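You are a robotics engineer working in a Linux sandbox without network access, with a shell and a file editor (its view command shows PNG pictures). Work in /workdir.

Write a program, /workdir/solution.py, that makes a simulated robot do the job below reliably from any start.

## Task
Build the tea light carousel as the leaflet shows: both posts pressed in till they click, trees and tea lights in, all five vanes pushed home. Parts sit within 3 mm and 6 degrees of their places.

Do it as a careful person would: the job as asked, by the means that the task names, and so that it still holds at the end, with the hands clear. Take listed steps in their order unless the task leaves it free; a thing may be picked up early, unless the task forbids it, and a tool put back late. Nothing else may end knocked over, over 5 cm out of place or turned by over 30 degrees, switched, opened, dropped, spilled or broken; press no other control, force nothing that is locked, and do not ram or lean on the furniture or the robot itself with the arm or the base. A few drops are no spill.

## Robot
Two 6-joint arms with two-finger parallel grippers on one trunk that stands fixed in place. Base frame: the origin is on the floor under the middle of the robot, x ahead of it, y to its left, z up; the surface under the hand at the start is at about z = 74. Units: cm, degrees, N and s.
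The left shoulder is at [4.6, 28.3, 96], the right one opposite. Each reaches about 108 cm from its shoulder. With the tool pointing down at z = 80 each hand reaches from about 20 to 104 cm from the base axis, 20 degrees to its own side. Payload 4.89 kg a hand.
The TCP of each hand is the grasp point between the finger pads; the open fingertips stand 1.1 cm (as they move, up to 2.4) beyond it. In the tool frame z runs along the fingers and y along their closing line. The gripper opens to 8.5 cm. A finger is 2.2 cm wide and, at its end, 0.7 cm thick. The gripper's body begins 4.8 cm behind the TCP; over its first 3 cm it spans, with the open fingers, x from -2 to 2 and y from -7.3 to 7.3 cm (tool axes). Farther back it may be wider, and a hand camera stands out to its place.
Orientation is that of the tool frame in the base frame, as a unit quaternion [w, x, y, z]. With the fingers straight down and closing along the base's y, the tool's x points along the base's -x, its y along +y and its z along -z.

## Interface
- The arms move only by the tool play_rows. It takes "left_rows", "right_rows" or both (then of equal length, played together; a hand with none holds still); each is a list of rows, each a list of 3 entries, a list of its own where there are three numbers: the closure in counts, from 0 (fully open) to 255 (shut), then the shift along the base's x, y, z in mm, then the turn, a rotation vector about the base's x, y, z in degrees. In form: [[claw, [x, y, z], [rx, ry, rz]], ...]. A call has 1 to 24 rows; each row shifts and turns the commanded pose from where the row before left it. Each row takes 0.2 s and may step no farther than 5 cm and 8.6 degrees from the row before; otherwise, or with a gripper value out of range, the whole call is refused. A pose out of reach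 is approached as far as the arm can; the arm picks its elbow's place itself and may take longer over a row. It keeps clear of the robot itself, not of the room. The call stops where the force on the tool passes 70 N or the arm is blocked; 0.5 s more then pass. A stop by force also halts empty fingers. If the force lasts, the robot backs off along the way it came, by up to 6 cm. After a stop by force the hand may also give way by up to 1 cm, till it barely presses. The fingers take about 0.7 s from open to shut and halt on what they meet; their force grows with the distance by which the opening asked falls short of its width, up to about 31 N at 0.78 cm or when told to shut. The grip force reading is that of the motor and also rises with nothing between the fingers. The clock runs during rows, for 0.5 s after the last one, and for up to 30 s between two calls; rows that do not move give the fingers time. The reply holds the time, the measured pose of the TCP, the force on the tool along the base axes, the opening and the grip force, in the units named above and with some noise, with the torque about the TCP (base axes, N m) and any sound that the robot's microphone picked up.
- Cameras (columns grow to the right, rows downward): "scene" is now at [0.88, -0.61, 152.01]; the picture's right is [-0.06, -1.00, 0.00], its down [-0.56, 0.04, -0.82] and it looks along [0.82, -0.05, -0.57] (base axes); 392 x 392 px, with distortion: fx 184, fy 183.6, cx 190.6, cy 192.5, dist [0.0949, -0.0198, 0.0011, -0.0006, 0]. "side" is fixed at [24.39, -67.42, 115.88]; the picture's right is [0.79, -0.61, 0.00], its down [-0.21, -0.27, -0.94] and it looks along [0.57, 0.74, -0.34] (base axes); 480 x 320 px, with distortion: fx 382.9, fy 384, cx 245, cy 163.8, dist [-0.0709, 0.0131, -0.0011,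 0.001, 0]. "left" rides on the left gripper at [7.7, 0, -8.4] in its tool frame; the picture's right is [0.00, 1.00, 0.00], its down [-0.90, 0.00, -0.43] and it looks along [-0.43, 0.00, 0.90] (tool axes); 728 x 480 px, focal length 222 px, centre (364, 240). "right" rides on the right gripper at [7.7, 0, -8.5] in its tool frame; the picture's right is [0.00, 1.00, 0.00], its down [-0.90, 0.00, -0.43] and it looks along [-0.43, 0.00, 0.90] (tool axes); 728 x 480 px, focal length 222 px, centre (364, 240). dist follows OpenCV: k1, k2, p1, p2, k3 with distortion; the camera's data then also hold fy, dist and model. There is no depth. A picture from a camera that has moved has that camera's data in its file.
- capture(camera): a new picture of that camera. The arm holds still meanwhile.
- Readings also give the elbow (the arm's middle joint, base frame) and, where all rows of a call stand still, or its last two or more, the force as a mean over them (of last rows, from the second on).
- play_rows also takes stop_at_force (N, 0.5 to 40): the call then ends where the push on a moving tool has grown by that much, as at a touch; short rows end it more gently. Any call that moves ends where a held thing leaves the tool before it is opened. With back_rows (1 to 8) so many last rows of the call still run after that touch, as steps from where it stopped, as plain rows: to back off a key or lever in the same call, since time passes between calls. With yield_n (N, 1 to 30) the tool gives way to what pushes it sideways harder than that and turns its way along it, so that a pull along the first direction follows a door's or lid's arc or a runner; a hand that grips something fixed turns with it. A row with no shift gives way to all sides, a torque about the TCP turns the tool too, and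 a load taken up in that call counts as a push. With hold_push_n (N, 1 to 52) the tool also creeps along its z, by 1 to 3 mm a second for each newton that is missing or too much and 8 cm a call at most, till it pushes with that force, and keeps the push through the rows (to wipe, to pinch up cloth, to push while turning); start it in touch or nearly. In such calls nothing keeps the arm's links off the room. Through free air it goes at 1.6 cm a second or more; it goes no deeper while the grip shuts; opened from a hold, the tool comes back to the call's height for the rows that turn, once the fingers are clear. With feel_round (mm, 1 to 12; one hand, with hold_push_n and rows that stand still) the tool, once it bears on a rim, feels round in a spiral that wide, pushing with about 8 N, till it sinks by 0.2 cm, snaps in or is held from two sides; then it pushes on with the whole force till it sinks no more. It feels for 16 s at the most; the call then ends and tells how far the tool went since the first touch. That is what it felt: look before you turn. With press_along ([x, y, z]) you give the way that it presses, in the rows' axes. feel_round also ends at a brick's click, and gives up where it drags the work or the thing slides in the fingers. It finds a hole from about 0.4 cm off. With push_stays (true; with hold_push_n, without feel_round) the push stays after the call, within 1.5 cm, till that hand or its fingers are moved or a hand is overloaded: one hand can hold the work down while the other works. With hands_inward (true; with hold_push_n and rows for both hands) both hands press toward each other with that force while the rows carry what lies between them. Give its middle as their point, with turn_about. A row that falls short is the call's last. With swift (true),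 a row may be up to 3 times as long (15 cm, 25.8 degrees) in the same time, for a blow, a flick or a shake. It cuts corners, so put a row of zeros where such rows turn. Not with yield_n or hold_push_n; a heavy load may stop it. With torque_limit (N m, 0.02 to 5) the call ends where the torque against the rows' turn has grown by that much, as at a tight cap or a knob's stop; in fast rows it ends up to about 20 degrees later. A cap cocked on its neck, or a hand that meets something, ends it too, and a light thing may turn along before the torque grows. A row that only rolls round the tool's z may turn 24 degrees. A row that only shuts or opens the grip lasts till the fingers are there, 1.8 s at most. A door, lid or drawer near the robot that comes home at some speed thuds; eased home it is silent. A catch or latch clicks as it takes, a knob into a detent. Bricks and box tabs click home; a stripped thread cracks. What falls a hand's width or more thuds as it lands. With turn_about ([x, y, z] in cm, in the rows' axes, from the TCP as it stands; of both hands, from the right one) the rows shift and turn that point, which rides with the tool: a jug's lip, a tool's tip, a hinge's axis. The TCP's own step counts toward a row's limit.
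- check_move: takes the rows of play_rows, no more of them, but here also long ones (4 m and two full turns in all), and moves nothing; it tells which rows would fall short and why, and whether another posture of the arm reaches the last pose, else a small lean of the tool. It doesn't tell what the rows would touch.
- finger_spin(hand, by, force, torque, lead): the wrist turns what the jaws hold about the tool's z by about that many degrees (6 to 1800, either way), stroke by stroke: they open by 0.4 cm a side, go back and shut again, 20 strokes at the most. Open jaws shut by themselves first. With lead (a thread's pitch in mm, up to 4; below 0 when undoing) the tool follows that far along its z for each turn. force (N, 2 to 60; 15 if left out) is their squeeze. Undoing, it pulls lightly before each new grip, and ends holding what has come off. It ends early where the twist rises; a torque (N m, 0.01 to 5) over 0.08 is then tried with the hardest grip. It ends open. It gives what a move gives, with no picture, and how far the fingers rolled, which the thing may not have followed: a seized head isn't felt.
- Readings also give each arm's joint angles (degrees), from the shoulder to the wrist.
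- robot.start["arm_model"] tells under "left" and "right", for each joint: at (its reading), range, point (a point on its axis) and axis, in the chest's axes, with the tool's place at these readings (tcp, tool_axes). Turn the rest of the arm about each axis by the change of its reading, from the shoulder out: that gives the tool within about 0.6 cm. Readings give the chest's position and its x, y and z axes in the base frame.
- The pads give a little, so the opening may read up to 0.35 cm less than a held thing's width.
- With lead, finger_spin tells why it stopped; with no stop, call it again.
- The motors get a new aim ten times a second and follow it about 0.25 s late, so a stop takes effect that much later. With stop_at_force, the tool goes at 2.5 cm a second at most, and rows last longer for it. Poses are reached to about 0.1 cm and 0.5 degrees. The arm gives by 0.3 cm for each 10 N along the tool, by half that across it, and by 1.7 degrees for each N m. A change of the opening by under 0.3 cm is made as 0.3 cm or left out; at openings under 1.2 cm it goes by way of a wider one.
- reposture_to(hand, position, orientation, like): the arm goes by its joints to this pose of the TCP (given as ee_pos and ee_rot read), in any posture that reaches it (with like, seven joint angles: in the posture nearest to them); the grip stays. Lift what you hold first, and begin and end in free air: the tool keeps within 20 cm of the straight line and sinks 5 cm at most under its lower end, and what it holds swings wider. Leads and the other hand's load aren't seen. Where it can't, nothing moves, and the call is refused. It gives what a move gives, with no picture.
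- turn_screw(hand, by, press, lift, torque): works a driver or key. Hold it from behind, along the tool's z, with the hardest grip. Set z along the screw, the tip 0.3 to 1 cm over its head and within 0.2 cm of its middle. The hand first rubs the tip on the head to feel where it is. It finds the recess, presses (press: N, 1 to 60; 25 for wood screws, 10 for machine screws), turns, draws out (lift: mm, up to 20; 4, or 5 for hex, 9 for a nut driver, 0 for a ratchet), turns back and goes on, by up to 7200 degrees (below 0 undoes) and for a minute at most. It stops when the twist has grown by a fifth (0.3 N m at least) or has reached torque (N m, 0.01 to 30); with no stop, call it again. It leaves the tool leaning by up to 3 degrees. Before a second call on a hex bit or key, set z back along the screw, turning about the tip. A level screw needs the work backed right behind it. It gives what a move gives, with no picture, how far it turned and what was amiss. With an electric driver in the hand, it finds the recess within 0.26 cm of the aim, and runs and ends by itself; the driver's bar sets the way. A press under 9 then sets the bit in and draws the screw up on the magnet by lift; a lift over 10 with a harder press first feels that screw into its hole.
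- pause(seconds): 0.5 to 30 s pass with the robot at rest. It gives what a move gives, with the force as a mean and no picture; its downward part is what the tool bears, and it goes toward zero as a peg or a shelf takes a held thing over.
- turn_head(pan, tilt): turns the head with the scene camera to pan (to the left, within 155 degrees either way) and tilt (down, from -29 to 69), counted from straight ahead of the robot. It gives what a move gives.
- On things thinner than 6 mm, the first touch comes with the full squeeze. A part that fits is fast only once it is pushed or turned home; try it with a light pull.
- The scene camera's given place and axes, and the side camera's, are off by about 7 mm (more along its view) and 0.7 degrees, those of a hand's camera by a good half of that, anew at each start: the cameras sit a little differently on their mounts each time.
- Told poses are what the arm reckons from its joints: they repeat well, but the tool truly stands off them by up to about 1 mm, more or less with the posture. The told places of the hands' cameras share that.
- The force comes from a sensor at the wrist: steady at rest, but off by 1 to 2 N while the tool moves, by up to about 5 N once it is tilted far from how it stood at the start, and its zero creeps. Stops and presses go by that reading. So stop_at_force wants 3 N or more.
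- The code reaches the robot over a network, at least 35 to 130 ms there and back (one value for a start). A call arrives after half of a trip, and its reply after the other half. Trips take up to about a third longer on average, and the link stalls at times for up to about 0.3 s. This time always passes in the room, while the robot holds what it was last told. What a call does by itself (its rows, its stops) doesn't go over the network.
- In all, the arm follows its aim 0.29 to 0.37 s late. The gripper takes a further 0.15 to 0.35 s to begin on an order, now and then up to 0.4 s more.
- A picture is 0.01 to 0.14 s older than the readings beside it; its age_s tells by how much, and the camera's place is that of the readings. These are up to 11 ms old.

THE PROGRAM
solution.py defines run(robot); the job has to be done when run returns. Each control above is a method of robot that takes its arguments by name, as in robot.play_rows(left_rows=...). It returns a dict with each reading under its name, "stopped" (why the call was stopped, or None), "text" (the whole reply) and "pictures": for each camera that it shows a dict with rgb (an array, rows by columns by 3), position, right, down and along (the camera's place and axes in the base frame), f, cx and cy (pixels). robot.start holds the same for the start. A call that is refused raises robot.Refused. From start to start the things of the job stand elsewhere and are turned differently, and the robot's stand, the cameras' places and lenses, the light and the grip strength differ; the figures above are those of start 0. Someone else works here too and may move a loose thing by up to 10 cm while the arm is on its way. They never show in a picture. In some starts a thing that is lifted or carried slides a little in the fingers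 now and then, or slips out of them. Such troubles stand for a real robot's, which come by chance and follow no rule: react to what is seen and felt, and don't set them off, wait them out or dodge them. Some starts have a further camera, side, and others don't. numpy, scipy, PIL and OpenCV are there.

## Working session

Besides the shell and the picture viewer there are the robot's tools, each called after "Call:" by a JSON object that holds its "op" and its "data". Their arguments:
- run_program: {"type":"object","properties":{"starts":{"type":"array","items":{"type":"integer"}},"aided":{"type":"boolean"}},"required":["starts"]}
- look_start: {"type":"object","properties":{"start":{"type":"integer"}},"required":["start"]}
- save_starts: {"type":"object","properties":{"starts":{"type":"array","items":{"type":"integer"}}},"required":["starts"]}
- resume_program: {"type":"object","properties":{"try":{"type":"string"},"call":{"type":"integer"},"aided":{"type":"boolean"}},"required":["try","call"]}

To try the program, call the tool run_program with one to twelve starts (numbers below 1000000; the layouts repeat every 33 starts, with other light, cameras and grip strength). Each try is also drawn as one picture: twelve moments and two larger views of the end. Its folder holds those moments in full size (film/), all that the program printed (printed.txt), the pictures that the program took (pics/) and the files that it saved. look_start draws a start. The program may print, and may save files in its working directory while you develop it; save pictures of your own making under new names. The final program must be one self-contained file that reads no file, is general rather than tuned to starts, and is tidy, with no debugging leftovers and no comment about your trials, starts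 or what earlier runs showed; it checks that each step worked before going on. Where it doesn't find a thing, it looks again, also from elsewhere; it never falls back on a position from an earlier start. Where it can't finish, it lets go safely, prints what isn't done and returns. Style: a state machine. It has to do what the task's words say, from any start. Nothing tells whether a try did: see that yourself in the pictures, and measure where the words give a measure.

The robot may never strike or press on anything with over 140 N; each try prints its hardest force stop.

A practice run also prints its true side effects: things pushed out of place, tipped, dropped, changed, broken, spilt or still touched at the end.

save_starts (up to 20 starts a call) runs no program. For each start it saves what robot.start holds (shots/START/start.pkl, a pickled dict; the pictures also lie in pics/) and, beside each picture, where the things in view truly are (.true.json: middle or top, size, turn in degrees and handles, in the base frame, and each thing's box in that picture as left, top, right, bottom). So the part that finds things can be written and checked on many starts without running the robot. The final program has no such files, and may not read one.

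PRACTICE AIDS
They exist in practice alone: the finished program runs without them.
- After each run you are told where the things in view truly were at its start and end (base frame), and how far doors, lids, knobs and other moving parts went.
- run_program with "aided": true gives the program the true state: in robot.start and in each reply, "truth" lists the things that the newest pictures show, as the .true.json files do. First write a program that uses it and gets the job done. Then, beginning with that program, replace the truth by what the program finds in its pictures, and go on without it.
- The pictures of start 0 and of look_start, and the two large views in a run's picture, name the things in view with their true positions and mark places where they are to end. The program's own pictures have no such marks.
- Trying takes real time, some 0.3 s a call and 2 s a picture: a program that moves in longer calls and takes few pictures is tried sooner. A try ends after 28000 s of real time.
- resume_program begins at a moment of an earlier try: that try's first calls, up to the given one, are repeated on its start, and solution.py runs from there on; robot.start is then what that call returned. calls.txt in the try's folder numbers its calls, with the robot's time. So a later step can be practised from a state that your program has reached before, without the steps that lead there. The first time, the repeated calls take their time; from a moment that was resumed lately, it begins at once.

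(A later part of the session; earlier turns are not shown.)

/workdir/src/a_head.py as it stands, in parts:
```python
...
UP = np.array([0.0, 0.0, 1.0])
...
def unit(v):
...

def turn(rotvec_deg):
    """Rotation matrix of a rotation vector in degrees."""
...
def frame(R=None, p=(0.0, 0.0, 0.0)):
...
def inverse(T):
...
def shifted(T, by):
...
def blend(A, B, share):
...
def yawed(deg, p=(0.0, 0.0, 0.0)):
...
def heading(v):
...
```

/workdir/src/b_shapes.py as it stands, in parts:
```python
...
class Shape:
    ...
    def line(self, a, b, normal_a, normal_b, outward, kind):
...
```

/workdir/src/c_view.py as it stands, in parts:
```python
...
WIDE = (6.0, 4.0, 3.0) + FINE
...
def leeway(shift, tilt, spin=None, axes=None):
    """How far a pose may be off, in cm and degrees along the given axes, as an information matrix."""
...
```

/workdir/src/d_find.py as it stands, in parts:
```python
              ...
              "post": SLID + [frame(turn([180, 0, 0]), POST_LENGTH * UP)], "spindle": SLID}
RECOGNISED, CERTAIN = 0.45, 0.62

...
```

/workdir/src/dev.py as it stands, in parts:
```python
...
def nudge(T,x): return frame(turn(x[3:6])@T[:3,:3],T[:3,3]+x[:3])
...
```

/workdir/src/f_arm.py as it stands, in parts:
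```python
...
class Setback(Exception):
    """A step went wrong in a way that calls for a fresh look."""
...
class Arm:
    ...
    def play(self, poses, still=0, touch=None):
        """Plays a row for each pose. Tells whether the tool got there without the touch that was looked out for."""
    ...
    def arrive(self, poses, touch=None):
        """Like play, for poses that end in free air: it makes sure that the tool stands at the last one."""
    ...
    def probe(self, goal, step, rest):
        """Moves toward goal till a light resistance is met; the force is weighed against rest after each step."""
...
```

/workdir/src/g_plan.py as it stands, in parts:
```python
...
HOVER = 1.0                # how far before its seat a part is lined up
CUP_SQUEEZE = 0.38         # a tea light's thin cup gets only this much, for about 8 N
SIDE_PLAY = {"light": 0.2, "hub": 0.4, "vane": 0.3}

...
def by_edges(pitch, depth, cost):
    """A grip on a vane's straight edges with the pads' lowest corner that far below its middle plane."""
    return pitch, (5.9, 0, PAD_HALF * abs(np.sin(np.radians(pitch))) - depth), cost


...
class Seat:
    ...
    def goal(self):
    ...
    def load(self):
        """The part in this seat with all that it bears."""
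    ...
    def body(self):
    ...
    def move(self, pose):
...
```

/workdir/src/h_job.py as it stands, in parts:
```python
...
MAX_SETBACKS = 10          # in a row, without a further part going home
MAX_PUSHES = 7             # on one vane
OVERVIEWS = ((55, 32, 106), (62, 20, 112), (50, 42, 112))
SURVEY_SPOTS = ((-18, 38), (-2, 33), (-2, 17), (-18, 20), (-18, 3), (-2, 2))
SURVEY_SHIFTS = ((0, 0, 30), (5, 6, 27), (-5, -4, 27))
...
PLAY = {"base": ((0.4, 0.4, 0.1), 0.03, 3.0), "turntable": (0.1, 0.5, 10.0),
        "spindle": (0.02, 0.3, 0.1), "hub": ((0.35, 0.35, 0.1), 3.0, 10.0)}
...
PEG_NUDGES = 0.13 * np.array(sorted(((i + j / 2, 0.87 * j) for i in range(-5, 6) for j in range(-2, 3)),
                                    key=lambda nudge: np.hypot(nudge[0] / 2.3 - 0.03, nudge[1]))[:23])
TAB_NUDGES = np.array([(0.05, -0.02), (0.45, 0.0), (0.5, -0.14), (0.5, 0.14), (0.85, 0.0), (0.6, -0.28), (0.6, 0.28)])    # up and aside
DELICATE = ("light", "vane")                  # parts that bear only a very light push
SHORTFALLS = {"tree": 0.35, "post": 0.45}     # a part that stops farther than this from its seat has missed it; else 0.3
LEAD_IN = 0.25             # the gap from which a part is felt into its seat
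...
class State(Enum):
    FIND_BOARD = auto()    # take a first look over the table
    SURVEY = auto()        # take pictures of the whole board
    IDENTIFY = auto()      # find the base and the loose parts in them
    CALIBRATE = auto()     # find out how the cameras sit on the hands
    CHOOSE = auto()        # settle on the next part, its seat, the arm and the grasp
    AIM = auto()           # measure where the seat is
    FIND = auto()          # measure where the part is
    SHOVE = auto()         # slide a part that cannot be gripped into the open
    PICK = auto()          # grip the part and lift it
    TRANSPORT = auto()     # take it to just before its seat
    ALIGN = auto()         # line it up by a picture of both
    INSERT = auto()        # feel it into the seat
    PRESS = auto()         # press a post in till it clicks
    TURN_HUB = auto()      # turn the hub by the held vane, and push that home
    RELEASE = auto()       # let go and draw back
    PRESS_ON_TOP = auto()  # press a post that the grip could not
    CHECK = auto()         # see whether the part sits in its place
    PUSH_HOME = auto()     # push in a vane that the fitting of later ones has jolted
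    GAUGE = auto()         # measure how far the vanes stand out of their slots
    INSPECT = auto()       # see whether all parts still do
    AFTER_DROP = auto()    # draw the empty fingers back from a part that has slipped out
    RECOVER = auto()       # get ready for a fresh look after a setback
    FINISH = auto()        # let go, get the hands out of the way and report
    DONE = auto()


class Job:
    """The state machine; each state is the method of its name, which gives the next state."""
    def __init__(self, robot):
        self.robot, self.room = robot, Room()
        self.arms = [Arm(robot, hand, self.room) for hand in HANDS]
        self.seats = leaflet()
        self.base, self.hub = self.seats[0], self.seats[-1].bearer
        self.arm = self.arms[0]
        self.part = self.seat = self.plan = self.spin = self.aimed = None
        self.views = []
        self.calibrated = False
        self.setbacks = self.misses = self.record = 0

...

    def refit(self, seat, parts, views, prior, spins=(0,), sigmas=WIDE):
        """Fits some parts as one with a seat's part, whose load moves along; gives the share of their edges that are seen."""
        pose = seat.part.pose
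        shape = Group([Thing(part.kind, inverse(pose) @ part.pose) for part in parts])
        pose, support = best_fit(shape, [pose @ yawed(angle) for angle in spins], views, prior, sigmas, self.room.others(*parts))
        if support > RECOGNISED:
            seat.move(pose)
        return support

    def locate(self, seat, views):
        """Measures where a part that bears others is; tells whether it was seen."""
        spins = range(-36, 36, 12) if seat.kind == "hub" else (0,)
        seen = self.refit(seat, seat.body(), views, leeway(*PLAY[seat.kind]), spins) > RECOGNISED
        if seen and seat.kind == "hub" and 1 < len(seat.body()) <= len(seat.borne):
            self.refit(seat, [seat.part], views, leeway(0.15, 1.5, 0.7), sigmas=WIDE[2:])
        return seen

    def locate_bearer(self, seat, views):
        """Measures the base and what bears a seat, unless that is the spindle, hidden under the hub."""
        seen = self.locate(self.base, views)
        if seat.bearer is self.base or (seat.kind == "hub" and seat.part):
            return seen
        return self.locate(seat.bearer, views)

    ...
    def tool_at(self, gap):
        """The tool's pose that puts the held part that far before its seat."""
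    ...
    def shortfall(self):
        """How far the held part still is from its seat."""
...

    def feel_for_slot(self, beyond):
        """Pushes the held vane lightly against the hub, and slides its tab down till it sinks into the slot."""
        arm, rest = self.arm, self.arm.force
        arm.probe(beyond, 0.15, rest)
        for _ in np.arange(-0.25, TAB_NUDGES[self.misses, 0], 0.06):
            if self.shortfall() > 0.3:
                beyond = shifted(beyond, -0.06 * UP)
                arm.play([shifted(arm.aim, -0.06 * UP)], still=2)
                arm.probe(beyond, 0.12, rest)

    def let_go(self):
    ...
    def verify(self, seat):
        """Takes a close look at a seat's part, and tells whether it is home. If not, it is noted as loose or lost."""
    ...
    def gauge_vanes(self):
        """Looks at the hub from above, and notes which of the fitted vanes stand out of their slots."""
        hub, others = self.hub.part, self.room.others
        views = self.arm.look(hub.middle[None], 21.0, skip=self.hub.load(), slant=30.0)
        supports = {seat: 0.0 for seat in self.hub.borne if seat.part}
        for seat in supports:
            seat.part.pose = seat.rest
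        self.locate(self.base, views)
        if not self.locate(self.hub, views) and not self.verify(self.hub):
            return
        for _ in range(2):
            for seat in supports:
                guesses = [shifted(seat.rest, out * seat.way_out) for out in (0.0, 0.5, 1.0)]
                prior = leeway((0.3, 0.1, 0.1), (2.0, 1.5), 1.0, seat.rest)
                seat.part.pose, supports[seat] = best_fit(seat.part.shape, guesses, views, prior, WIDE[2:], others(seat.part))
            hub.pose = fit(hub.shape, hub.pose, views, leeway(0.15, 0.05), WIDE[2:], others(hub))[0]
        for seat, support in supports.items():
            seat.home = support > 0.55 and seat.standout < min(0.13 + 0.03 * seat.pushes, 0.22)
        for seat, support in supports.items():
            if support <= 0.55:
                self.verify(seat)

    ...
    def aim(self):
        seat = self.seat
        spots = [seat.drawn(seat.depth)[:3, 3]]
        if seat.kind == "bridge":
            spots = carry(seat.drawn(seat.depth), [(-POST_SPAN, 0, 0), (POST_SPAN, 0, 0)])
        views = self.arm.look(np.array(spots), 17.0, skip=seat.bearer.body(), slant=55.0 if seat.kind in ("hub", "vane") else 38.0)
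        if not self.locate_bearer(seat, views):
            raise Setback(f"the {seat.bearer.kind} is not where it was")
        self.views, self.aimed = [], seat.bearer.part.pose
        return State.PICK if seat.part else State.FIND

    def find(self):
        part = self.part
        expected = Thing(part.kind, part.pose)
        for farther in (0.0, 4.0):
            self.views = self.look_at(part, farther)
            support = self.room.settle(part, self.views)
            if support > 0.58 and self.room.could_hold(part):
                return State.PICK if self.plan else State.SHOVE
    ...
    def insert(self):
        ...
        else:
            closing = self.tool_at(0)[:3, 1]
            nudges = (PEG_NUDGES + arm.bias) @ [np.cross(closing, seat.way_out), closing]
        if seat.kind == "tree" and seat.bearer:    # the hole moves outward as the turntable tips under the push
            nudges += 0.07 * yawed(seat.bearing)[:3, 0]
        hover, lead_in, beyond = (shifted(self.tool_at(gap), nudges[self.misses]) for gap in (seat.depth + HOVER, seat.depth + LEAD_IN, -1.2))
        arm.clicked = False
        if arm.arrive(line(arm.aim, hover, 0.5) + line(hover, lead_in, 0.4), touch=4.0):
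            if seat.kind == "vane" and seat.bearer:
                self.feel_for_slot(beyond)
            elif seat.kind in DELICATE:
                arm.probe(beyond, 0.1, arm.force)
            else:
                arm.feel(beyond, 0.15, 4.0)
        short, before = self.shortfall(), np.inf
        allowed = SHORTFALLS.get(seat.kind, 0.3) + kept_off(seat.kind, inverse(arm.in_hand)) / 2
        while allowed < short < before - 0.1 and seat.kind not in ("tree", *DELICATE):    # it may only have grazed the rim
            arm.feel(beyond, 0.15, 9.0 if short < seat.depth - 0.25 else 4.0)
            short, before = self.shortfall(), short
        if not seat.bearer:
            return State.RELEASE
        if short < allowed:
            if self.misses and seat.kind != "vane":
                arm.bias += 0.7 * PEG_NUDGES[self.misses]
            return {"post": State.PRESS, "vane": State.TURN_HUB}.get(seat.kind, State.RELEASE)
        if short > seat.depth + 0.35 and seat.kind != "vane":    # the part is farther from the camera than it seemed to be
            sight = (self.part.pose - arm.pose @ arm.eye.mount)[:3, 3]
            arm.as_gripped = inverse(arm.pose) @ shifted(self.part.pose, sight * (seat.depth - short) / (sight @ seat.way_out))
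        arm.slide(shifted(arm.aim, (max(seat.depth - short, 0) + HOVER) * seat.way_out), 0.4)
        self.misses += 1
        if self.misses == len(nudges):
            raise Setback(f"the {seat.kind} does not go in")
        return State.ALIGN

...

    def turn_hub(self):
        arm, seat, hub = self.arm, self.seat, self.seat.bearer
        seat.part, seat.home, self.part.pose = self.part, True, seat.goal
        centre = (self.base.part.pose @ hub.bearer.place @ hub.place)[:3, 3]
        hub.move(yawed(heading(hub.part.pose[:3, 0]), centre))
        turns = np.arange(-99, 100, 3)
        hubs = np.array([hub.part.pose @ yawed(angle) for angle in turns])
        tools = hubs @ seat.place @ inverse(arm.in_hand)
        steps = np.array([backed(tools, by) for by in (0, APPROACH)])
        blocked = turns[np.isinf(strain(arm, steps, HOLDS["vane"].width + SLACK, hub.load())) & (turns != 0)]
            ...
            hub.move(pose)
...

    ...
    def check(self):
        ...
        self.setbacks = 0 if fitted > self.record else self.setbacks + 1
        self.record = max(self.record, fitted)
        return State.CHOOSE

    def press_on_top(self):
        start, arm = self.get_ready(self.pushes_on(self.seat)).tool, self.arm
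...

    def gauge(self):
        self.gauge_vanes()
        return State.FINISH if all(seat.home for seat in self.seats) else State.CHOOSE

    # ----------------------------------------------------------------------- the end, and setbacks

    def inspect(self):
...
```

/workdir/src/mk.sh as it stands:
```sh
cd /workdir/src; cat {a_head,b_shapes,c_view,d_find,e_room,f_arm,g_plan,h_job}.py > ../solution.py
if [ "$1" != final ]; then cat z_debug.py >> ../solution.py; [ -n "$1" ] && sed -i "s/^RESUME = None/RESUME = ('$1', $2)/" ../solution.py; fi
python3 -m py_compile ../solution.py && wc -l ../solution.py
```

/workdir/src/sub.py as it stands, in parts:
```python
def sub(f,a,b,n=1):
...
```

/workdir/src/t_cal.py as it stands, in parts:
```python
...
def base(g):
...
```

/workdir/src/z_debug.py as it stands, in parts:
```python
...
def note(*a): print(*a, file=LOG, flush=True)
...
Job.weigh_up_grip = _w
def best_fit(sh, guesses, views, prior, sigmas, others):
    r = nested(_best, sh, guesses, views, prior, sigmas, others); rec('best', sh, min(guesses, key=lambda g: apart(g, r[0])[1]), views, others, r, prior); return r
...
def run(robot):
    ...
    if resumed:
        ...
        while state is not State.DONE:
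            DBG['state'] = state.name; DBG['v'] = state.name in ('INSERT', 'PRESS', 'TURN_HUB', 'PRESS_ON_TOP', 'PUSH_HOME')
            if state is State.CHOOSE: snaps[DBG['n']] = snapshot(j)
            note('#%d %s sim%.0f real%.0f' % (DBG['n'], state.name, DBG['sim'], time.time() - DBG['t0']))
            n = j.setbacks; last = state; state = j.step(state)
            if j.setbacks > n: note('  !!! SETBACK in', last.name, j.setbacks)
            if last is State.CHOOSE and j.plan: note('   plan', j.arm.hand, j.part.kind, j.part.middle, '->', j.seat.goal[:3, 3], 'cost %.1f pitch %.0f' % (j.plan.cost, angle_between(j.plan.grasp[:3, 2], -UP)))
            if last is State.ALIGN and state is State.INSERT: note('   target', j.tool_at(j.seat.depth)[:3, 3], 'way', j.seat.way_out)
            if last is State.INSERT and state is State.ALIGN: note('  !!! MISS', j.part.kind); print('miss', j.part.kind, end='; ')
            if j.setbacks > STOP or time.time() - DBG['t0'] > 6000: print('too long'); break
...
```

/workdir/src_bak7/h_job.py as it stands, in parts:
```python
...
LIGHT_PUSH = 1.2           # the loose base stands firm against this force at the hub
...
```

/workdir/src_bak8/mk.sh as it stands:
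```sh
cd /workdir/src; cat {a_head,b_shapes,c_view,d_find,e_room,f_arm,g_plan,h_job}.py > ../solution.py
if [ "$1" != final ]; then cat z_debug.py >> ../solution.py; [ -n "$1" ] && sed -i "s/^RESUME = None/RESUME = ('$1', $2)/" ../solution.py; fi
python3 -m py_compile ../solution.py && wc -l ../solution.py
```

```bash
cd /workdir/src; mkdir -p ../src_bak9; cp {a_head,b_shapes,c_view,d_find,e_room,f_arm,g_plan,h_job,z_debug}.py ../src_bak9/; cat sub.py; cat > /tmp/e1.py <<'EOF'
import sys; sys.path.insert(0, '/workdir/src')
from sub import sub
H = 'h_job.py'
sub('g_plan.py', '''SIDE_PLAY = {''', '''VANE_GRIP = 5.9            # from the end of the tab
SIDE_PLAY = {''')
sub('g_plan.py', '''return pitch, (5.9, 0,''', '''return pitch, (VANE_GRIP, 0,''')
sub('d_find.py', '''RECOGNISED, CERTAIN = 0.45, 0.62''', '''GLIMPSED, RECOGNISED, CERTAIN = 0.28, 0.45, 0.62''')
sub(H, '''TAB_NUDGES = np.array([(0.05, -0.02), (0.45, 0.0), (0.5, -0.14), (0.5, 0.14), (0.85, 0.0), (0.6, -0.28), (0.6, 0.28)])    # up and aside
DELICATE = ("light", "vane")                  # parts that bear only a very light push
''', '''TAB_SWEEPS = ((0.05, -0.02, 0.0), (0.65, -0.1, -0.5), (0.45, 0.1, -0.5), (1.0, -0.3, -0.3), (0.45, -0.2, -0.5))    # top, aside, bottom
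DELICATE = ("light", "vane")                  # parts that bear only a very light push
''')
sub(H, '''    PRESS = auto()         # press a post in till it clicks
''', '''    PRESS = auto()         # press a post in till it clicks
    FIND_SLOT = auto()     # slide a vane's tab over the hub till it sinks into the slot
    EASE_IN = auto()       # push the tab on, giving way wherever it binds
    WITHDRAW = auto()      # draw it back for another try
''')
sub(H, '''        self.part = self.seat = self.plan = self.spin = self.aimed = None
''', '''        self.part = self.seat = self.plan = self.spin = self.aimed = self.unloaded = None
''')
sub(H, '''    def refit(self, seat, parts, views, prior, spins=(0,), sigmas=WIDE):''', '''    def refit(self, seat, parts, views, prior, spins=(0,), sigmas=WIDE, least=RECOGNISED):''')
sub(H, '''        if support > RECOGNISED:
            seat.move(pose)
        return support
''', '''        if support > least:
            seat.move(pose)
        return support
''')
sub(H, '''        spins = range(-36, 36, 12) if seat.kind == "hub" else (0,)
        seen = self.refit(seat, seat.body(), views, leeway(*PLAY[seat.kind]), spins) > RECOGNISED
        if seen and seat.kind == "hub" and 1 < len(seat.body()) <= len(seat.borne):
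            self.refit(seat, [seat.part], views, leeway(0.15, 1.5, 0.7), sigmas=WIDE[2:])
        return seen
''', '''        parts, play = seat.body(), leeway(*PLAY[seat.kind])
        if seat is not self.hub:
            return self.refit(seat, parts, views, play) > RECOGNISED
        support = self.refit(seat, parts, views, play, range(-36, 36, 12), least=GLIMPSED)
        if 1 < len(parts) <= len(seat.borne):
            if support < 0.55:    # it may have spun farther
                support = max(support, self.refit(seat, parts, views, play, range(36, 324, 12), least=max(support + 0.05, GLIMPSED)))
            if support > RECOGNISED:
                self.refit(seat, [seat.part], views, leeway(0.15, 1.5, 0.7), sigmas=WIDE[2:])
        return support > RECOGNISED

    def level_hub(self, share=1.0):
        """Takes the hub, which leans in its play, to be that much nearer to upright."""
        pose = self.hub.part.pose
        self.hub.move(blend(pose, yawed(heading(pose[:3, 0]), (*self.base.part.pose[:2, 3], pose[2, 3])), share))
''')
sub(H, '''    def feel_for_slot(self, beyond):
        """Pushes the held vane lightly against the hub, and slides its tab down till it sinks into the slot."""
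        arm, rest = self.arm, self.arm.force
        arm.probe(beyond, 0.15, rest)
        for _ in np.arange(-0.25, TAB_NUDGES[self.misses, 0], 0.06):
            if self.shortfall() > 0.3:
                beyond = shifted(beyond, -0.06 * UP)
                arm.play([shifted(arm.aim, -0.06 * UP)], still=2)
                arm.probe(beyond, 0.12, rest)
''', '''    def aim_tab(self, by):
        """Aims the held vane's tab off by that much, taking the vane to have tipped between the pads."""
        _, sideways, upward = by @ self.seat.goal[:3, :3]
        grip = frame(None, (VANE_GRIP, 0, 0))
        change = frame(turn([0, -np.degrees(upward / VANE_GRIP), 0]), (0, -sideways, 0))
        self.arm.in_hand = self.arm.in_hand @ grip @ change @ inverse(grip)

    def step_tab(self, inward, across=0 * UP):
        """Moves the held vane's tab by one small step along its slot and across it."""
        gap = self.seat.way_out @ (self.arm.aim @ self.arm.in_hand - self.seat.goal)[:3, 3]
        self.aim_tab(across)
        self.arm.play([self.tool_at(gap - inward)], still=2)

    def load_on_tab(self):
        """The force with which the hub pushes the held vane back, and the one across the slot."""
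        force = self.arm.force - self.unloaded
        push = force @ self.seat.way_out
        return push, force - push * self.seat.way_out
''')
sub(H, '''        self.locate(self.base, views)
        if not self.locate(self.hub, views) and not self.verify(self.hub):
            return
        for _ in range(2):''', '''        self.locate(self.base, views)
        seen = self.locate(self.hub, views)
        for _ in range(2):''')
sub(H, '''        for seat, support in supports.items():
            seat.home = support > 0.55 and seat.standout < min(0.13 + 0.03 * seat.pushes, 0.22)
''', '''        if not seen and max(supports.values(), default=0.0) <= 0.55 and not self.verify(self.hub):
            return
        for seat, support in supports.items():
            allowed = min(0.13 + 0.03 * seat.pushes, 0.22) if len(supports) == len(self.hub.borne) else 0.35
            seat.home = support > 0.55 and seat.standout < allowed
''')
sub(H, '''        if not self.locate_bearer(seat, views):
            raise Setback(f"the {seat.bearer.kind} is not where it was")
        self.views, self.aimed = [], seat.bearer.part.pose
        return State.PICK if seat.part else State.FIND
''', '''        if self.locate_bearer(seat, views):
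            self.views, self.aimed = [], seat.bearer.part.pose
            return State.PICK if seat.part else State.FIND
        if seat.kind != "vane":
            raise Setback(f"the {seat.bearer.kind} is not where it was")
        self.setbacks += 1
        return State.GAUGE
''')
sub(H, '''                raise Setback(f"the {seat.bearer.kind} is not where it was")
        return State.INSERT

    def insert(self):
        arm, seat = self.arm, self.seat
        if seat.kind == "vane":
            nudges = TAB_NUDGES @ [UP, np.cross(UP, seat.way_out)]
        else:
            closing = self.tool_at(0)[:3, 1]
            nudges = (PEG_NUDGES + arm.bias) @ [np.cross(closing, seat.way_out), closing]
''', '''                raise Setback(f"the {seat.bearer.kind} is not where it was")
        return State.FIND_SLOT if seat.bearer is self.hub else State.INSERT

    def insert(self):
        arm, seat = self.arm, self.seat
        closing = self.tool_at(0)[:3, 1]
        nudges = (PEG_NUDGES + arm.bias) @ [np.cross(closing, seat.way_out), closing]
''')
sub(H, '''            if seat.kind == "vane" and seat.bearer:
                self.feel_for_slot(beyond)
            elif seat.kind in DELICATE:''', '''            if seat.kind in DELICATE:''')
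sub(H, '''            if self.misses and seat.kind != "vane":
                arm.bias += 0.7 * PEG_NUDGES[self.misses]
            return {"post": State.PRESS, "vane": State.TURN_HUB}.get(seat.kind, State.RELEASE)
        if short > seat.depth + 0.35 and seat.kind != "vane":    # the part''', '''            arm.bias += 0.7 * PEG_NUDGES[self.misses]
            return State.PRESS if seat.kind == "post" else State.RELEASE
        if short > seat.depth + 0.35:    # the part''')
sub(H, '''    def turn_hub(self):
        arm, seat, hub = self.arm, self.seat, self.seat.bearer
        seat.part, seat.home, self.part.pose = self.part, True, seat.goal
        centre = (self.base.part.pose @ hub.bearer.place @ hub.place)[:3, 3]
        hub.move(yawed(heading(hub.part.pose[:3, 0]), centre))
''', '''    def find_slot(self):
        arm, seat = self.arm, self.seat
        height, aside, bottom = TAB_SWEEPS[self.misses]
        self.aim_tab(height * UP + aside * np.cross(UP, seat.way_out))
        hover, lead_in = (self.tool_at(seat.depth + gap) for gap in (HOVER, LEAD_IN))
        if not arm.arrive(line(arm.aim, hover, 0.5) + line(hover, lead_in, 0.4), touch=4.0):
            return State.WITHDRAW
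        self.unloaded, rim = arm.force, np.inf
        while True:
            depth, (push, across) = seat.depth - self.shortfall(), self.load_on_tab()
            if depth > min(rim + 0.17, 0.83) or across @ UP > 2.2 or (push > LIGHT_PUSH and np.isinf(rim) and depth > 0.62):
                return State.EASE_IN
            if push < LIGHT_PUSH:
                arm.aim = blend(arm.aim, arm.pose, 0.5 * (np.isinf(rim) and depth < 0.05))
                self.step_tab(0.125)
            elif height - 0.06 > bottom:
                rim, height = depth, height - 0.06
                self.step_tab(-0.04 * (push > 1.8), -0.06 * UP)
            else:
                return State.WITHDRAW

    def ease_in(self):
        binds = 0
        while binds < MAX_BINDS and self.shortfall() > -1.0:
            push, across = self.load_on_tab()
            if push < LIGHT_PUSH:
                self.step_tab(0.125)
                continue
            if self.shortfall() < 0.3 and np.linalg.norm(across) < 1.2:
                break
            binds += 1
            give = min(0.06 * np.linalg.norm(across), 0.12)
            if give < 0.05:
                self.level_hub(0.35)
            self.step_tab(-0.04 * (push > 1.8), give * unit(across))
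        return State.TURN_HUB if -1.0 < self.shortfall() < 0.3 else State.WITHDRAW

    def withdraw(self):
        arm, seat = self.arm, self.seat
        clear = shifted(arm.aim, max(seat.depth + LEAD_IN - self.shortfall(), 0) * seat.way_out)
        arm.arrive(line(arm.aim, clear, 0.08) + line(clear, shifted(clear, (HOVER - LEAD_IN) * seat.way_out), 0.3))
        self.misses += 1
        if self.misses == len(TAB_SWEEPS):
            raise Setback("the vane does not go in")
        return State.ALIGN

    def turn_hub(self):
        arm, seat, hub = self.arm, self.seat, self.hub
        seat.part, seat.home, self.part.pose = self.part, True, seat.goal
        self.level_hub()
''')
sub(H, '''MAX_PUSHES = 7             # on one vane
''', '''MAX_PUSHES = 7             # on one vane
MAX_BINDS = 8              # of a tab on its way into the slot
''')
sub(H, '''        self.record = max(self.record, fitted)
        return State.CHOOSE
''', '''        self.record = max(self.record, fitted)
        jolted = seat.kind == "vane" and self.misses and not all(slot.part for slot in self.hub.borne)
        return State.GAUGE if jolted else State.CHOOSE
''')
sub(H, '''    def gauge(self):
        self.gauge_vanes()
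''', '''    def gauge(self):
        fitted = len(self.base.load())
        self.gauge_vanes()
        if len(self.base.load()) < fitted:
            raise Setback("a fitted part has come off")
''')
Z = 'z_debug.py'
sub(Z, "('INSERT', 'PRESS', 'TURN_HUB',", "('INSERT', 'FIND_SLOT', 'EASE_IN', 'WITHDRAW', 'PRESS', 'TURN_HUB',")
sub(Z, "state is State.INSERT: note('   target'", "state in (State.INSERT, State.FIND_SLOT): note('   target'")
sub(Z, "if last is State.INSERT and state is State.ALIGN:", "if last in (State.INSERT, State.WITHDRAW) and state is State.ALIGN:")
sub(Z, "def best_fit(sh,", """_step = Job.step_tab
def _s(s, inward, across=0 * UP):
    v = DBG['v']; DBG['v'] = False; _step(s, inward, across); DBG['v'] = v
    p, a = s.load_on_tab(); w = s.seat.way_out; side = np.cross(UP, w); up = np.cross(w, side)
    tab = (s.arm.pose @ DBG['in0'] - DBG['goal0'])[:3, 3]
    note('    T#%d d%.2f z%.2f s%.2f F(%.1f %.1f %.1f)' % (DBG['n'], s.seat.depth - s.shortfall(), tab @ up, tab @ side, p, a @ side, a @ up))
Job.step_tab = _s
def best_fit(sh,""")
sub(Z, "            n = j.setbacks; last = state;", "            if state is State.FIND_SLOT: DBG['in0'], DBG['goal0'] = j.arm.in_hand.copy(), j.seat.goal\n            n = j.setbacks; last = state;")
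EOF
python3 /tmp/e1.py; bash mk.sh; grep -n "PEG_NUDGES\[" h_job.py; python3 -c "
import numpy as np
P=0.13 * np.array(sorted(((i + j / 2, 0.87 * j) for i in range(-5, 6) for j in range(-2, 3)), key=lambda nudge: np.hypot(nudge[0] / 2.3 - 0.03, nudge[1]))[:23]); print(P[:3])"
```

```text
def sub(f,a,b,n=1):
    f='/workdir/src/'+f; s=open(f).read(); assert s.count(a)>=1,(f,a); open(f,'w').write(s.replace(a,b,n))
2471 ../solution.py
571:            arm.bias += 0.7 * PEG_NUDGES[self.misses]
[[ 0.    0.  ]
 [ 0.13  0.  ]
 [-0.13  0.  ]]
```

```bash
cd /workdir/src; cat > /tmp/e2.py <<'EOF'
import sys; sys.path.insert(0, '/workdir/src')
from sub import sub
H = 'h_job.py'
sub(H, '''        self.unloaded, rim = arm.force, np.inf
        while True:
            depth, (push, across) = seat.depth - self.shortfall(), self.load_on_tab()
            if depth > min(rim + 0.17, 0.83) or across @ UP > 2.2 or (push > LIGHT_PUSH and np.isinf(rim) and depth > 0.62):
                return State.EASE_IN
            if push < LIGHT_PUSH:
                arm.aim = blend(arm.aim, arm.pose, 0.5 * (np.isinf(rim) and depth < 0.05))
                self.step_tab(0.125)
            elif height - 0.06 > bottom:
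                rim, height = depth, height - 0.06
                self.step_tab(-0.04 * (push > 1.8), -0.06 * UP)
            else:
                return State.WITHDRAW

    def ease_in(self):
        binds = 0
        while binds < MAX_BINDS and self.shortfall() > -1.0:
            push, across = self.load_on_tab()
            if push < LIGHT_PUSH:
                self.step_tab(0.125)
                continue
            if self.shortfall() < 0.3 and np.linalg.norm(across) < 1.2:
                break
            binds += 1
            give = min(0.06 * np.linalg.norm(across), 0.12)
            if give < 0.05:
                self.level_hub(0.35)
            self.step_tab(-0.04 * (push > 1.8), give * unit(across))
        return State.TURN_HUB if -1.0 < self.shortfall() < 0.3 else State.WITHDRAW
''', '''        self.unloaded, rim = arm.force, None
        for _ in range(MAX_STEPS):
            depth, (push, across) = seat.depth - self.shortfall(), self.load_on_tab()
            if depth > (0.62 if rim is None else min(rim + 0.17, 0.83)) or across @ UP > 2.2:
                return State.EASE_IN
            if push > LIGHT_PUSH:
                rim, height = depth, height - 0.06
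                if height < bottom:
                    break
                self.step_tab(-0.04 * (push > 1.8), -0.06 * UP)
                continue
            if rim is None and depth < 0.05:    # still in free air, so the arm's own error can be trimmed
                arm.aim = blend(arm.aim, arm.pose, 0.5)
            self.step_tab(TAB_STEP)
        return State.WITHDRAW

    def ease_in(self):
        binds = 0
        for _ in range(MAX_STEPS):
            short, (push, across) = self.shortfall(), self.load_on_tab()
            if short < -1.0:    # the tab has passed the hub by
                break
            if push < LIGHT_PUSH:
                self.step_tab(TAB_STEP)
                continue
            if binds == MAX_BINDS or (short < 0.3 and np.linalg.norm(across) < 1.2):
                return State.TURN_HUB if short < 0.3 else State.WITHDRAW
            binds += 1
            give = min(0.06 * np.linalg.norm(across), 0.12)
            if give < 0.05:
                self.level_hub(0.35)
            self.step_tab(-0.04 * (push > 1.8), give * unit(across))
        return State.WITHDRAW
''')
sub(H, '''MAX_BINDS = 8              # of a tab on its way into the slot
''', '''MAX_STEPS, MAX_BINDS = 50, 8    # of a vane's tab on its way into the slot
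TAB_STEP = 0.125
''')
EOF
python3 /tmp/e2.py; bash mk.sh
```

```text
2476 ../solution.py
```

Call:
{"op": "run_program", "data": {"starts": [19,28,27,30,31,52], "aided": true}}

```text
start 19: the program ran to its end; ended at 1501 s after 760 calls; force stops 0; side effects: none; picture: runs/052_start19/film.png
truly, at the start (base frame, cm): carousel turntable middle [74.4, 24.0, 76.8], turned -90.0 degrees; wooden tree middle [76.5, 39.5, 77.5], turned -144.0 degrees; beeswax tea light middle [62.2, -2.5, 75.3], turned 150.0 degrees; wooden tree middle [78.3, 31.6, 77.5], turned -154.0 degrees; beeswax tea light middle [65.6, -22.8, 75.7], turned -90.0 degrees; carousel bridge middle [67.9, 5.0, 75.4], turned -90.0 degrees; carousel spindle middle [90.4, 31.0, 82.4], turned -90.0 degrees; carousel hub middle [74.3, -12.2, 75.9], turned 151.0 degrees; carousel vane middle [89.7, -12.5, 75.7], turned 0.0 degrees; carousel vane middle [89.7, -19.5, 75.7], turned 0.0 degrees; carousel vane middle [89.7, -26.5, 75.7], turned 0.0 degrees; carousel vane middle [78.7, -19.5, 75.7], turned 0.0 degrees; carousel vane middle [78.7, -26.5, 75.7], turned 0.0 degrees; carousel post middle [90.4, 38.0, 81.7], turned -90.0 degrees; carousel post middle [90.4, 24.0, 81.7], turned -90.0 degrees
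truly, at the end (base frame, cm): carousel turntable middle [83.9, 5.0, 78.6], turned -87.0 degrees; wooden tree middle [83.7, 7.9, 80.5], turned -172.0 degrees; beeswax tea light middle [90.7, 5.0, 77.7], turned 163.0 degrees; wooden tree middle [84.0, 2.1, 80.5], turned 162.0 degrees; beeswax tea light middle [76.9, 5.1, 77.7], turned -77.0 degrees; carousel bridge middle [83.9, 5.1, 88.4], turned -90.0 degrees; carousel spindle middle [83.8, 5.1, 86.2], turned -144.0 degrees; carousel hub middle [83.7, 5.2, 93.4], turned -15.0 degrees; carousel vane middle [89.0, 3.8, 93.3], turned -17.0 degrees; carousel vane middle [80.4, 9.4, 93.1], turned 128.0 degrees; carousel vane middle [78.7, 3.3, 93.2], turned -160.0 degrees; carousel vane middle [84.1, -0.1, 93.4], turned -87.0 degrees; carousel vane middle [86.8, 9.7, 93.1], turned 55.0 degrees; carousel post middle [83.9, -2.2, 82.4], turned -114.0 degrees; carousel post middle [83.9, 12.2, 82.4], turned -102.0 degrees
miss vane; ALIGN: the hub is not where it was
miss vane; miss vane; the carousel is built
calls 760 sim 1501 real 3979

start 28: the program ran to its end; ended at 1544 s after 781 calls; force stops 0; side effects: none; picture: runs/052_start28/film.png
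truly, at the start (base frame, cm): carousel turntable middle [74.4, 19.0, 76.8], turned -90.0 degrees; wooden tree middle [80.7, 38.2, 76.6], turned 72.0 degrees; beeswax tea light middle [71.7, -17.6, 75.7], turned 175.0 degrees; wooden tree middle [76.2, 27.3, 77.5], turned -28.0 degrees; beeswax tea light middle [75.7, -39.2, 74.8], turned 64.0 degrees; carousel bridge middle [66.8, 3.6, 75.4], turned 90.0 degrees; carousel spindle middle [90.4, 26.0, 82.4], turned -90.0 degrees; carousel hub middle [78.4, -16.5, 75.9], turned -90.0 degrees; carousel vane middle [89.7, -17.5, 75.7], turned 0.0 degrees; carousel vane middle [89.7, -24.5, 75.7], turned 0.0 degrees; carousel vane middle [89.7, -31.5, 75.7], turned 0.0 degrees; carousel vane middle [78.7, -24.5, 75.7], turned 0.0 degrees; carousel vane middle [78.7, -31.5, 75.7], turned 0.0 degrees; carousel post middle [90.4, 33.0, 81.7], turned -90.0 degrees; carousel post middle [90.4, 19.0, 81.7], turned -90.0 degrees; carousel project board middle [80.4, 0.0, 75.1], turned -90.0 degrees
truly, at the end (base frame, cm): carousel turntable middle [83.9, 0.0, 78.6], turned -86.0 degrees; wooden tree middle [83.7, 2.9, 80.5], turned 56.0 degrees; beeswax tea light middle [90.8, 0.1, 77.7], turned -172.0 degrees; wooden tree middle [84.1, -2.8, 80.5], turned -55.0 degrees; beeswax tea light middle [77.0, 0.0, 77.7], turned 137.0 degrees; carousel bridge middle [83.9, -0.1, 88.4], turned 90.0 degrees; carousel spindle middle [83.8, -0.1, 86.2], turned -131.0 degrees; carousel hub middle [83.7, -0.3, 93.4], turned 60.0 degrees; carousel vane middle [89.0, -1.5, 93.2], turned -13.0 degrees; carousel vane middle [84.2, -5.7, 93.0], turned -85.0 degrees; carousel vane middle [78.8, -2.4, 93.1], turned -157.0 degrees; carousel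 vane middle [86.4, 4.4, 93.4], turned 59.0 degrees; carousel vane middle [80.2, 3.8, 93.3], turned 131.0 degrees; carousel post middle [83.9, -7.2, 82.4], turned -114.0 degrees; carousel post middle [83.9, 7.2, 82.4], turned -102.0 degrees
miss light; miss light; miss light; miss spindle; miss vane; miss vane; the carousel is built
calls 781 sim 1544 real 4140

start 27: the program ran to its end; ended at 1451 s after 701 calls; force stops 0; side effects: none; picture: runs/052_start27/film.png
truly, at the start (base frame, cm): carousel turntable middle [73.7, 27.9, 76.5], turned -116.0 degrees; wooden tree middle [71.7, 36.6, 77.5], turned 50.0 degrees; beeswax tea light middle [62.7, -3.0, 75.5], turned 11.0 degrees; wooden tree middle [83.8, 20.6, 77.5], turned 163.0 degrees; beeswax tea light middle [69.8, -18.6, 75.7], turned -2.0 degrees; carousel bridge middle [63.7, 22.3, 75.4], turned 87.0 degrees; carousel spindle middle [90.4, 31.0, 82.4], turned -90.0 degrees; carousel hub middle [76.3, -11.2, 75.9], turned -152.0 degrees; carousel vane middle [89.7, -12.5, 75.7], turned 0.0 degrees; carousel vane middle [89.7, -19.5, 75.7], turned 0.0 degrees; carousel vane middle [89.7, -26.5, 75.7], turned 0.0 degrees; carousel vane middle [78.7, -19.5, 75.7], turned 0.0 degrees; carousel vane middle [78.7, -26.5, 75.7], turned 0.0 degrees; carousel post middle [90.4, 38.0, 81.7], turned -90.0 degrees; carousel post middle [90.4, 24.0, 81.7], turned -90.0 degrees
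truly, at the end (base frame, cm): carousel turntable middle [83.9, 5.0, 78.6], turned -85.0 degrees; wooden tree middle [83.6, 7.9, 80.5], turned 27.0 degrees; beeswax tea light middle [77.0, 5.0, 77.7], turned 14.0 degrees; wooden tree middle [84.2, 2.2, 80.5], turned 138.0 degrees; beeswax tea light middle [90.8, 5.0, 77.7], turned 23.0 degrees; carousel bridge middle [83.9, 4.9, 88.4], turned 90.0 degrees; carousel spindle middle [83.8, 4.9, 86.2], turned -138.0 degrees; carousel hub middle [83.6, 4.7, 93.4], turned -15.0 degrees; carousel vane middle [88.9, 3.2, 93.2], turned -17.0 degrees; carousel vane middle [83.9, -0.7, 93.1], turned -89.0 degrees; carousel vane middle [78.6, 2.9, 93.1], turned -161.0 degrees; carousel vane middle [86.5, 9.3, 93.4], turned 58.0 degrees; carousel vane middle [80.3, 8.9, 93.2], turned 128.0 degrees; carousel post middle [83.9, -2.2, 82.4], turned -114.0 degrees; carousel post middle [83.9, 12.2, 82.4], turned -102.0 degrees
the carousel is built
calls 701 sim 1451 real 3947

start 30: the program ran to its end; ended at 1784 s after 872 calls; force stops 0; side effects: none; picture: runs/052_start30/film.png
truly, at the start (base frame, cm): carousel turntable middle [74.4, 19.0, 76.8], turned -90.0 degrees; wooden tree middle [73.1, 32.0, 77.5], turned -139.0 degrees; beeswax tea light middle [64.2, -15.4, 75.7], turned 142.0 degrees; wooden tree middle [76.1, 25.9, 77.5], turned -136.0 degrees; beeswax tea light middle [73.9, -37.7, 75.5], turned 41.0 degrees; carousel bridge middle [63.5, 3.3, 75.4], turned 81.0 degrees; carousel spindle middle [90.4, 26.0, 82.4], turned -90.0 degrees; carousel hub middle [78.4, -16.5, 75.9], turned -90.0 degrees; carousel vane middle [89.7, -17.5, 75.7], turned 0.0 degrees; carousel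 vane middle [89.7, -24.5, 75.7], turned 0.0 degrees; carousel vane middle [89.7, -31.5, 75.7], turned 0.0 degrees; carousel vane middle [78.7, -24.5, 75.7], turned 0.0 degrees; carousel vane middle [78.7, -31.5, 75.7], turned 0.0 degrees; carousel post middle [90.4, 33.0, 81.7], turned -90.0 degrees; carousel post middle [90.4, 19.0, 81.7], turned -90.0 degrees; carousel base middle [83.9, 0.0, 76.4], turned -90.0 degrees
truly, at the end (base frame, cm): carousel turntable middle [83.9, 0.0, 78.6], turned -87.0 degrees; wooden tree middle [84.1, -2.8, 80.5], turned -166.0 degrees; beeswax tea light middle [90.7, 0.0, 77.7], turned 142.0 degrees; wooden tree middle [83.8, 2.9, 80.5], turned -153.0 degrees; beeswax tea light middle [77.0, 0.1, 77.7], turned 89.0 degrees; carousel bridge middle [83.8, 0.1, 88.4], turned 90.0 degrees; carousel spindle middle [83.8, 0.1, 86.2], turned -78.0 degrees; carousel hub middle [83.6, 0.3, 93.4], turned -134.0 degrees; carousel vane middle [84.5, 5.6, 92.9], turned 80.0 degrees; carousel vane middle [78.7, 2.8, 92.7], turned 152.0 degrees; carousel vane middle [83.3, 7.7, 89.2], turned 87.0 degrees; carousel vane middle [79.6, -3.8, 93.1], turned -136.0 degrees; carousel vane middle [88.9, 1.2, 93.5], turned 10.0 degrees; carousel post middle [83.9, -7.2, 82.4], turned -114.0 degrees; carousel post middle [83.9, 7.2, 82.4], turned -102.0 degrees; carousel base middle [83.9, 0.0, 76.4], turned -90.0 degrees
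miss vane; miss vane; miss vane; SHOVE: the vane cannot be gripped where it lies
SHOVE: the vane cannot be gripped where it lies
too long
calls 872 sim 1784 real 4728

start 31: the program ran to its end; ended at 825 s after 344 calls; force stops 0; side effects: none; picture: runs/052_start31/film.png
truly, at the start (base frame, cm): carousel turntable middle [82.4, 16.1, 76.5], turned -166.0 degrees; wooden tree middle [94.3, 34.0, 77.5], turned 166.0 degrees; beeswax tea light middle [64.6, -31.0, 75.7], turned -115.0 degrees; wooden tree middle [77.6, 28.3, 77.5], turned -40.0 degrees; beeswax tea light middle [89.7, -36.6, 75.7], turned 98.0 degrees; carousel bridge middle [64.7, -4.0, 75.4], turned 86.0 degrees; carousel spindle middle [90.4, 26.0, 82.4], turned -90.0 degrees; carousel hub middle [78.4, -16.5, 75.9], turned -90.0 degrees; carousel vane middle [89.7, -17.5, 75.7], turned 0.0 degrees; carousel vane middle [89.7, -24.5, 75.7], turned 0.0 degrees; carousel vane middle [89.7, -31.5, 75.7], turned 0.0 degrees; carousel vane middle [78.7, -24.5, 75.7], turned 0.0 degrees; carousel vane middle [78.7, -31.5, 75.7], turned 0.0 degrees; carousel post middle [90.4, 33.0, 81.7], turned -90.0 degrees; carousel post middle [90.4, 19.0, 81.7], turned -90.0 degrees; carousel project board middle [80.4, 0.0, 75.1], turned -90.0 degrees
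truly, at the end (base frame, cm): carousel turntable middle [83.9, -0.1, 78.6], turned -81.0 degrees; wooden tree middle [94.3, 34.0, 77.5], turned 166.0 degrees; beeswax tea light middle [64.6, -31.0, 75.7], turned -115.0 degrees; wooden tree middle [84.4, -2.9, 80.5], turned -73.0 degrees; beeswax tea light middle [89.7, -36.6, 75.7], turned 98.0 degrees; carousel bridge middle [64.7, -4.0, 75.4], turned 86.0 degrees; carousel spindle middle [90.4, 26.0, 82.4], turned -90.0 degrees; carousel hub middle [78.4, -16.5, 75.9], turned -90.0 degrees; carousel vane middle [89.7, -17.5, 75.7], turned 0.0 degrees; carousel vane middle [89.7, -24.5, 75.7], turned 0.0 degrees; carousel vane middle [89.7, -31.5, 75.7], turned 0.0 degrees; carousel vane middle [78.7, -24.5, 75.7], turned 0.0 degrees; carousel vane middle [78.7, -31.5, 75.7], turned 0.0 degrees; carousel post middle [90.4, 33.0, 81.7], turned -90.0 degrees; carousel post middle [90.4, 19.0, 81.7], turned -90.0 degrees; carousel base middle [83.9, 0.0, 76.4], turned -90.0 degrees
miss turntable; miss turntable; miss turntable; miss turntable; FIND: the tree is not where it was
PICK: the fingers met something on their way to the tree
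PICK: the fingers met something on their way to the tree
PICK: the fingers met something on their way to the tree
PICK: the fingers met something on their way to the tree
PICK: the fingers met something on their way to the tree
too long
calls 344 sim 825 real 1903

start 52: the program ran to its end; ended at 1320 s after 656 calls; force stops 0; side effects: none; picture: runs/052_start52/film.png
truly, at the start (base frame, cm): carousel turntable middle [74.4, 24.0, 76.8], turned -90.0 degrees; wooden tree middle [76.5, 39.5, 77.5], turned -144.0 degrees; beeswax tea light middle [62.2, -2.5, 75.3], turned 150.0 degrees; wooden tree middle [78.3, 31.6, 77.5], turned -153.0 degrees; beeswax tea light middle [65.6, -22.8, 75.7], turned -89.0 degrees; carousel bridge middle [67.9, 5.0, 75.4], turned -90.0 degrees; carousel spindle middle [90.4, 31.0, 82.4], turned -90.0 degrees; carousel hub middle [74.3, -12.2, 75.9], turned 151.0 degrees; carousel vane middle [89.7, -12.5, 75.7], turned 0.0 degrees; carousel vane middle [89.7, -19.5, 75.7], turned 0.0 degrees; carousel vane middle [89.7, -26.5, 75.7], turned 0.0 degrees; carousel vane middle [78.7, -19.5, 75.7], turned 0.0 degrees; carousel vane middle [78.7, -26.5, 75.7], turned 0.0 degrees; carousel post middle [90.4, 38.0, 81.7], turned -90.0 degrees; carousel post middle [90.4, 24.0, 81.7], turned -90.0 degrees
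truly, at the end (base frame, cm): carousel turntable middle [83.9, 5.0, 78.6], turned -85.0 degrees; wooden tree middle [83.7, 7.9, 80.5], turned -169.0 degrees; beeswax tea light middle [90.7, 5.1, 77.7], turned 155.0 degrees; wooden tree middle [84.1, 2.2, 80.5], turned 157.0 degrees; beeswax tea light middle [76.9, 5.0, 77.7], turned -77.0 degrees; carousel bridge middle [83.8, 5.1, 88.4], turned -90.0 degrees; carousel spindle middle [83.9, 5.0, 86.2], turned -107.0 degrees; carousel hub middle [83.8, 5.1, 93.4], turned -89.0 degrees; carousel vane middle [78.6, 3.4, 93.1], turned -163.0 degrees; carousel vane middle [88.9, 3.4, 93.3], turned -19.0 degrees; carousel vane middle [83.8, -0.4, 93.2], turned -91.0 degrees; carousel vane middle [87.0, 9.4, 93.2], turned 53.0 degrees; carousel vane middle [80.6, 9.5, 93.1], turned 125.0 degrees; carousel post middle [83.9, -2.1, 82.4], turned -114.0 degrees; carousel post middle [83.9, 12.3, 82.4], turned -102.0 degrees
miss vane; miss vane; the carousel is built
calls 656 sim 1320 real 3500
```

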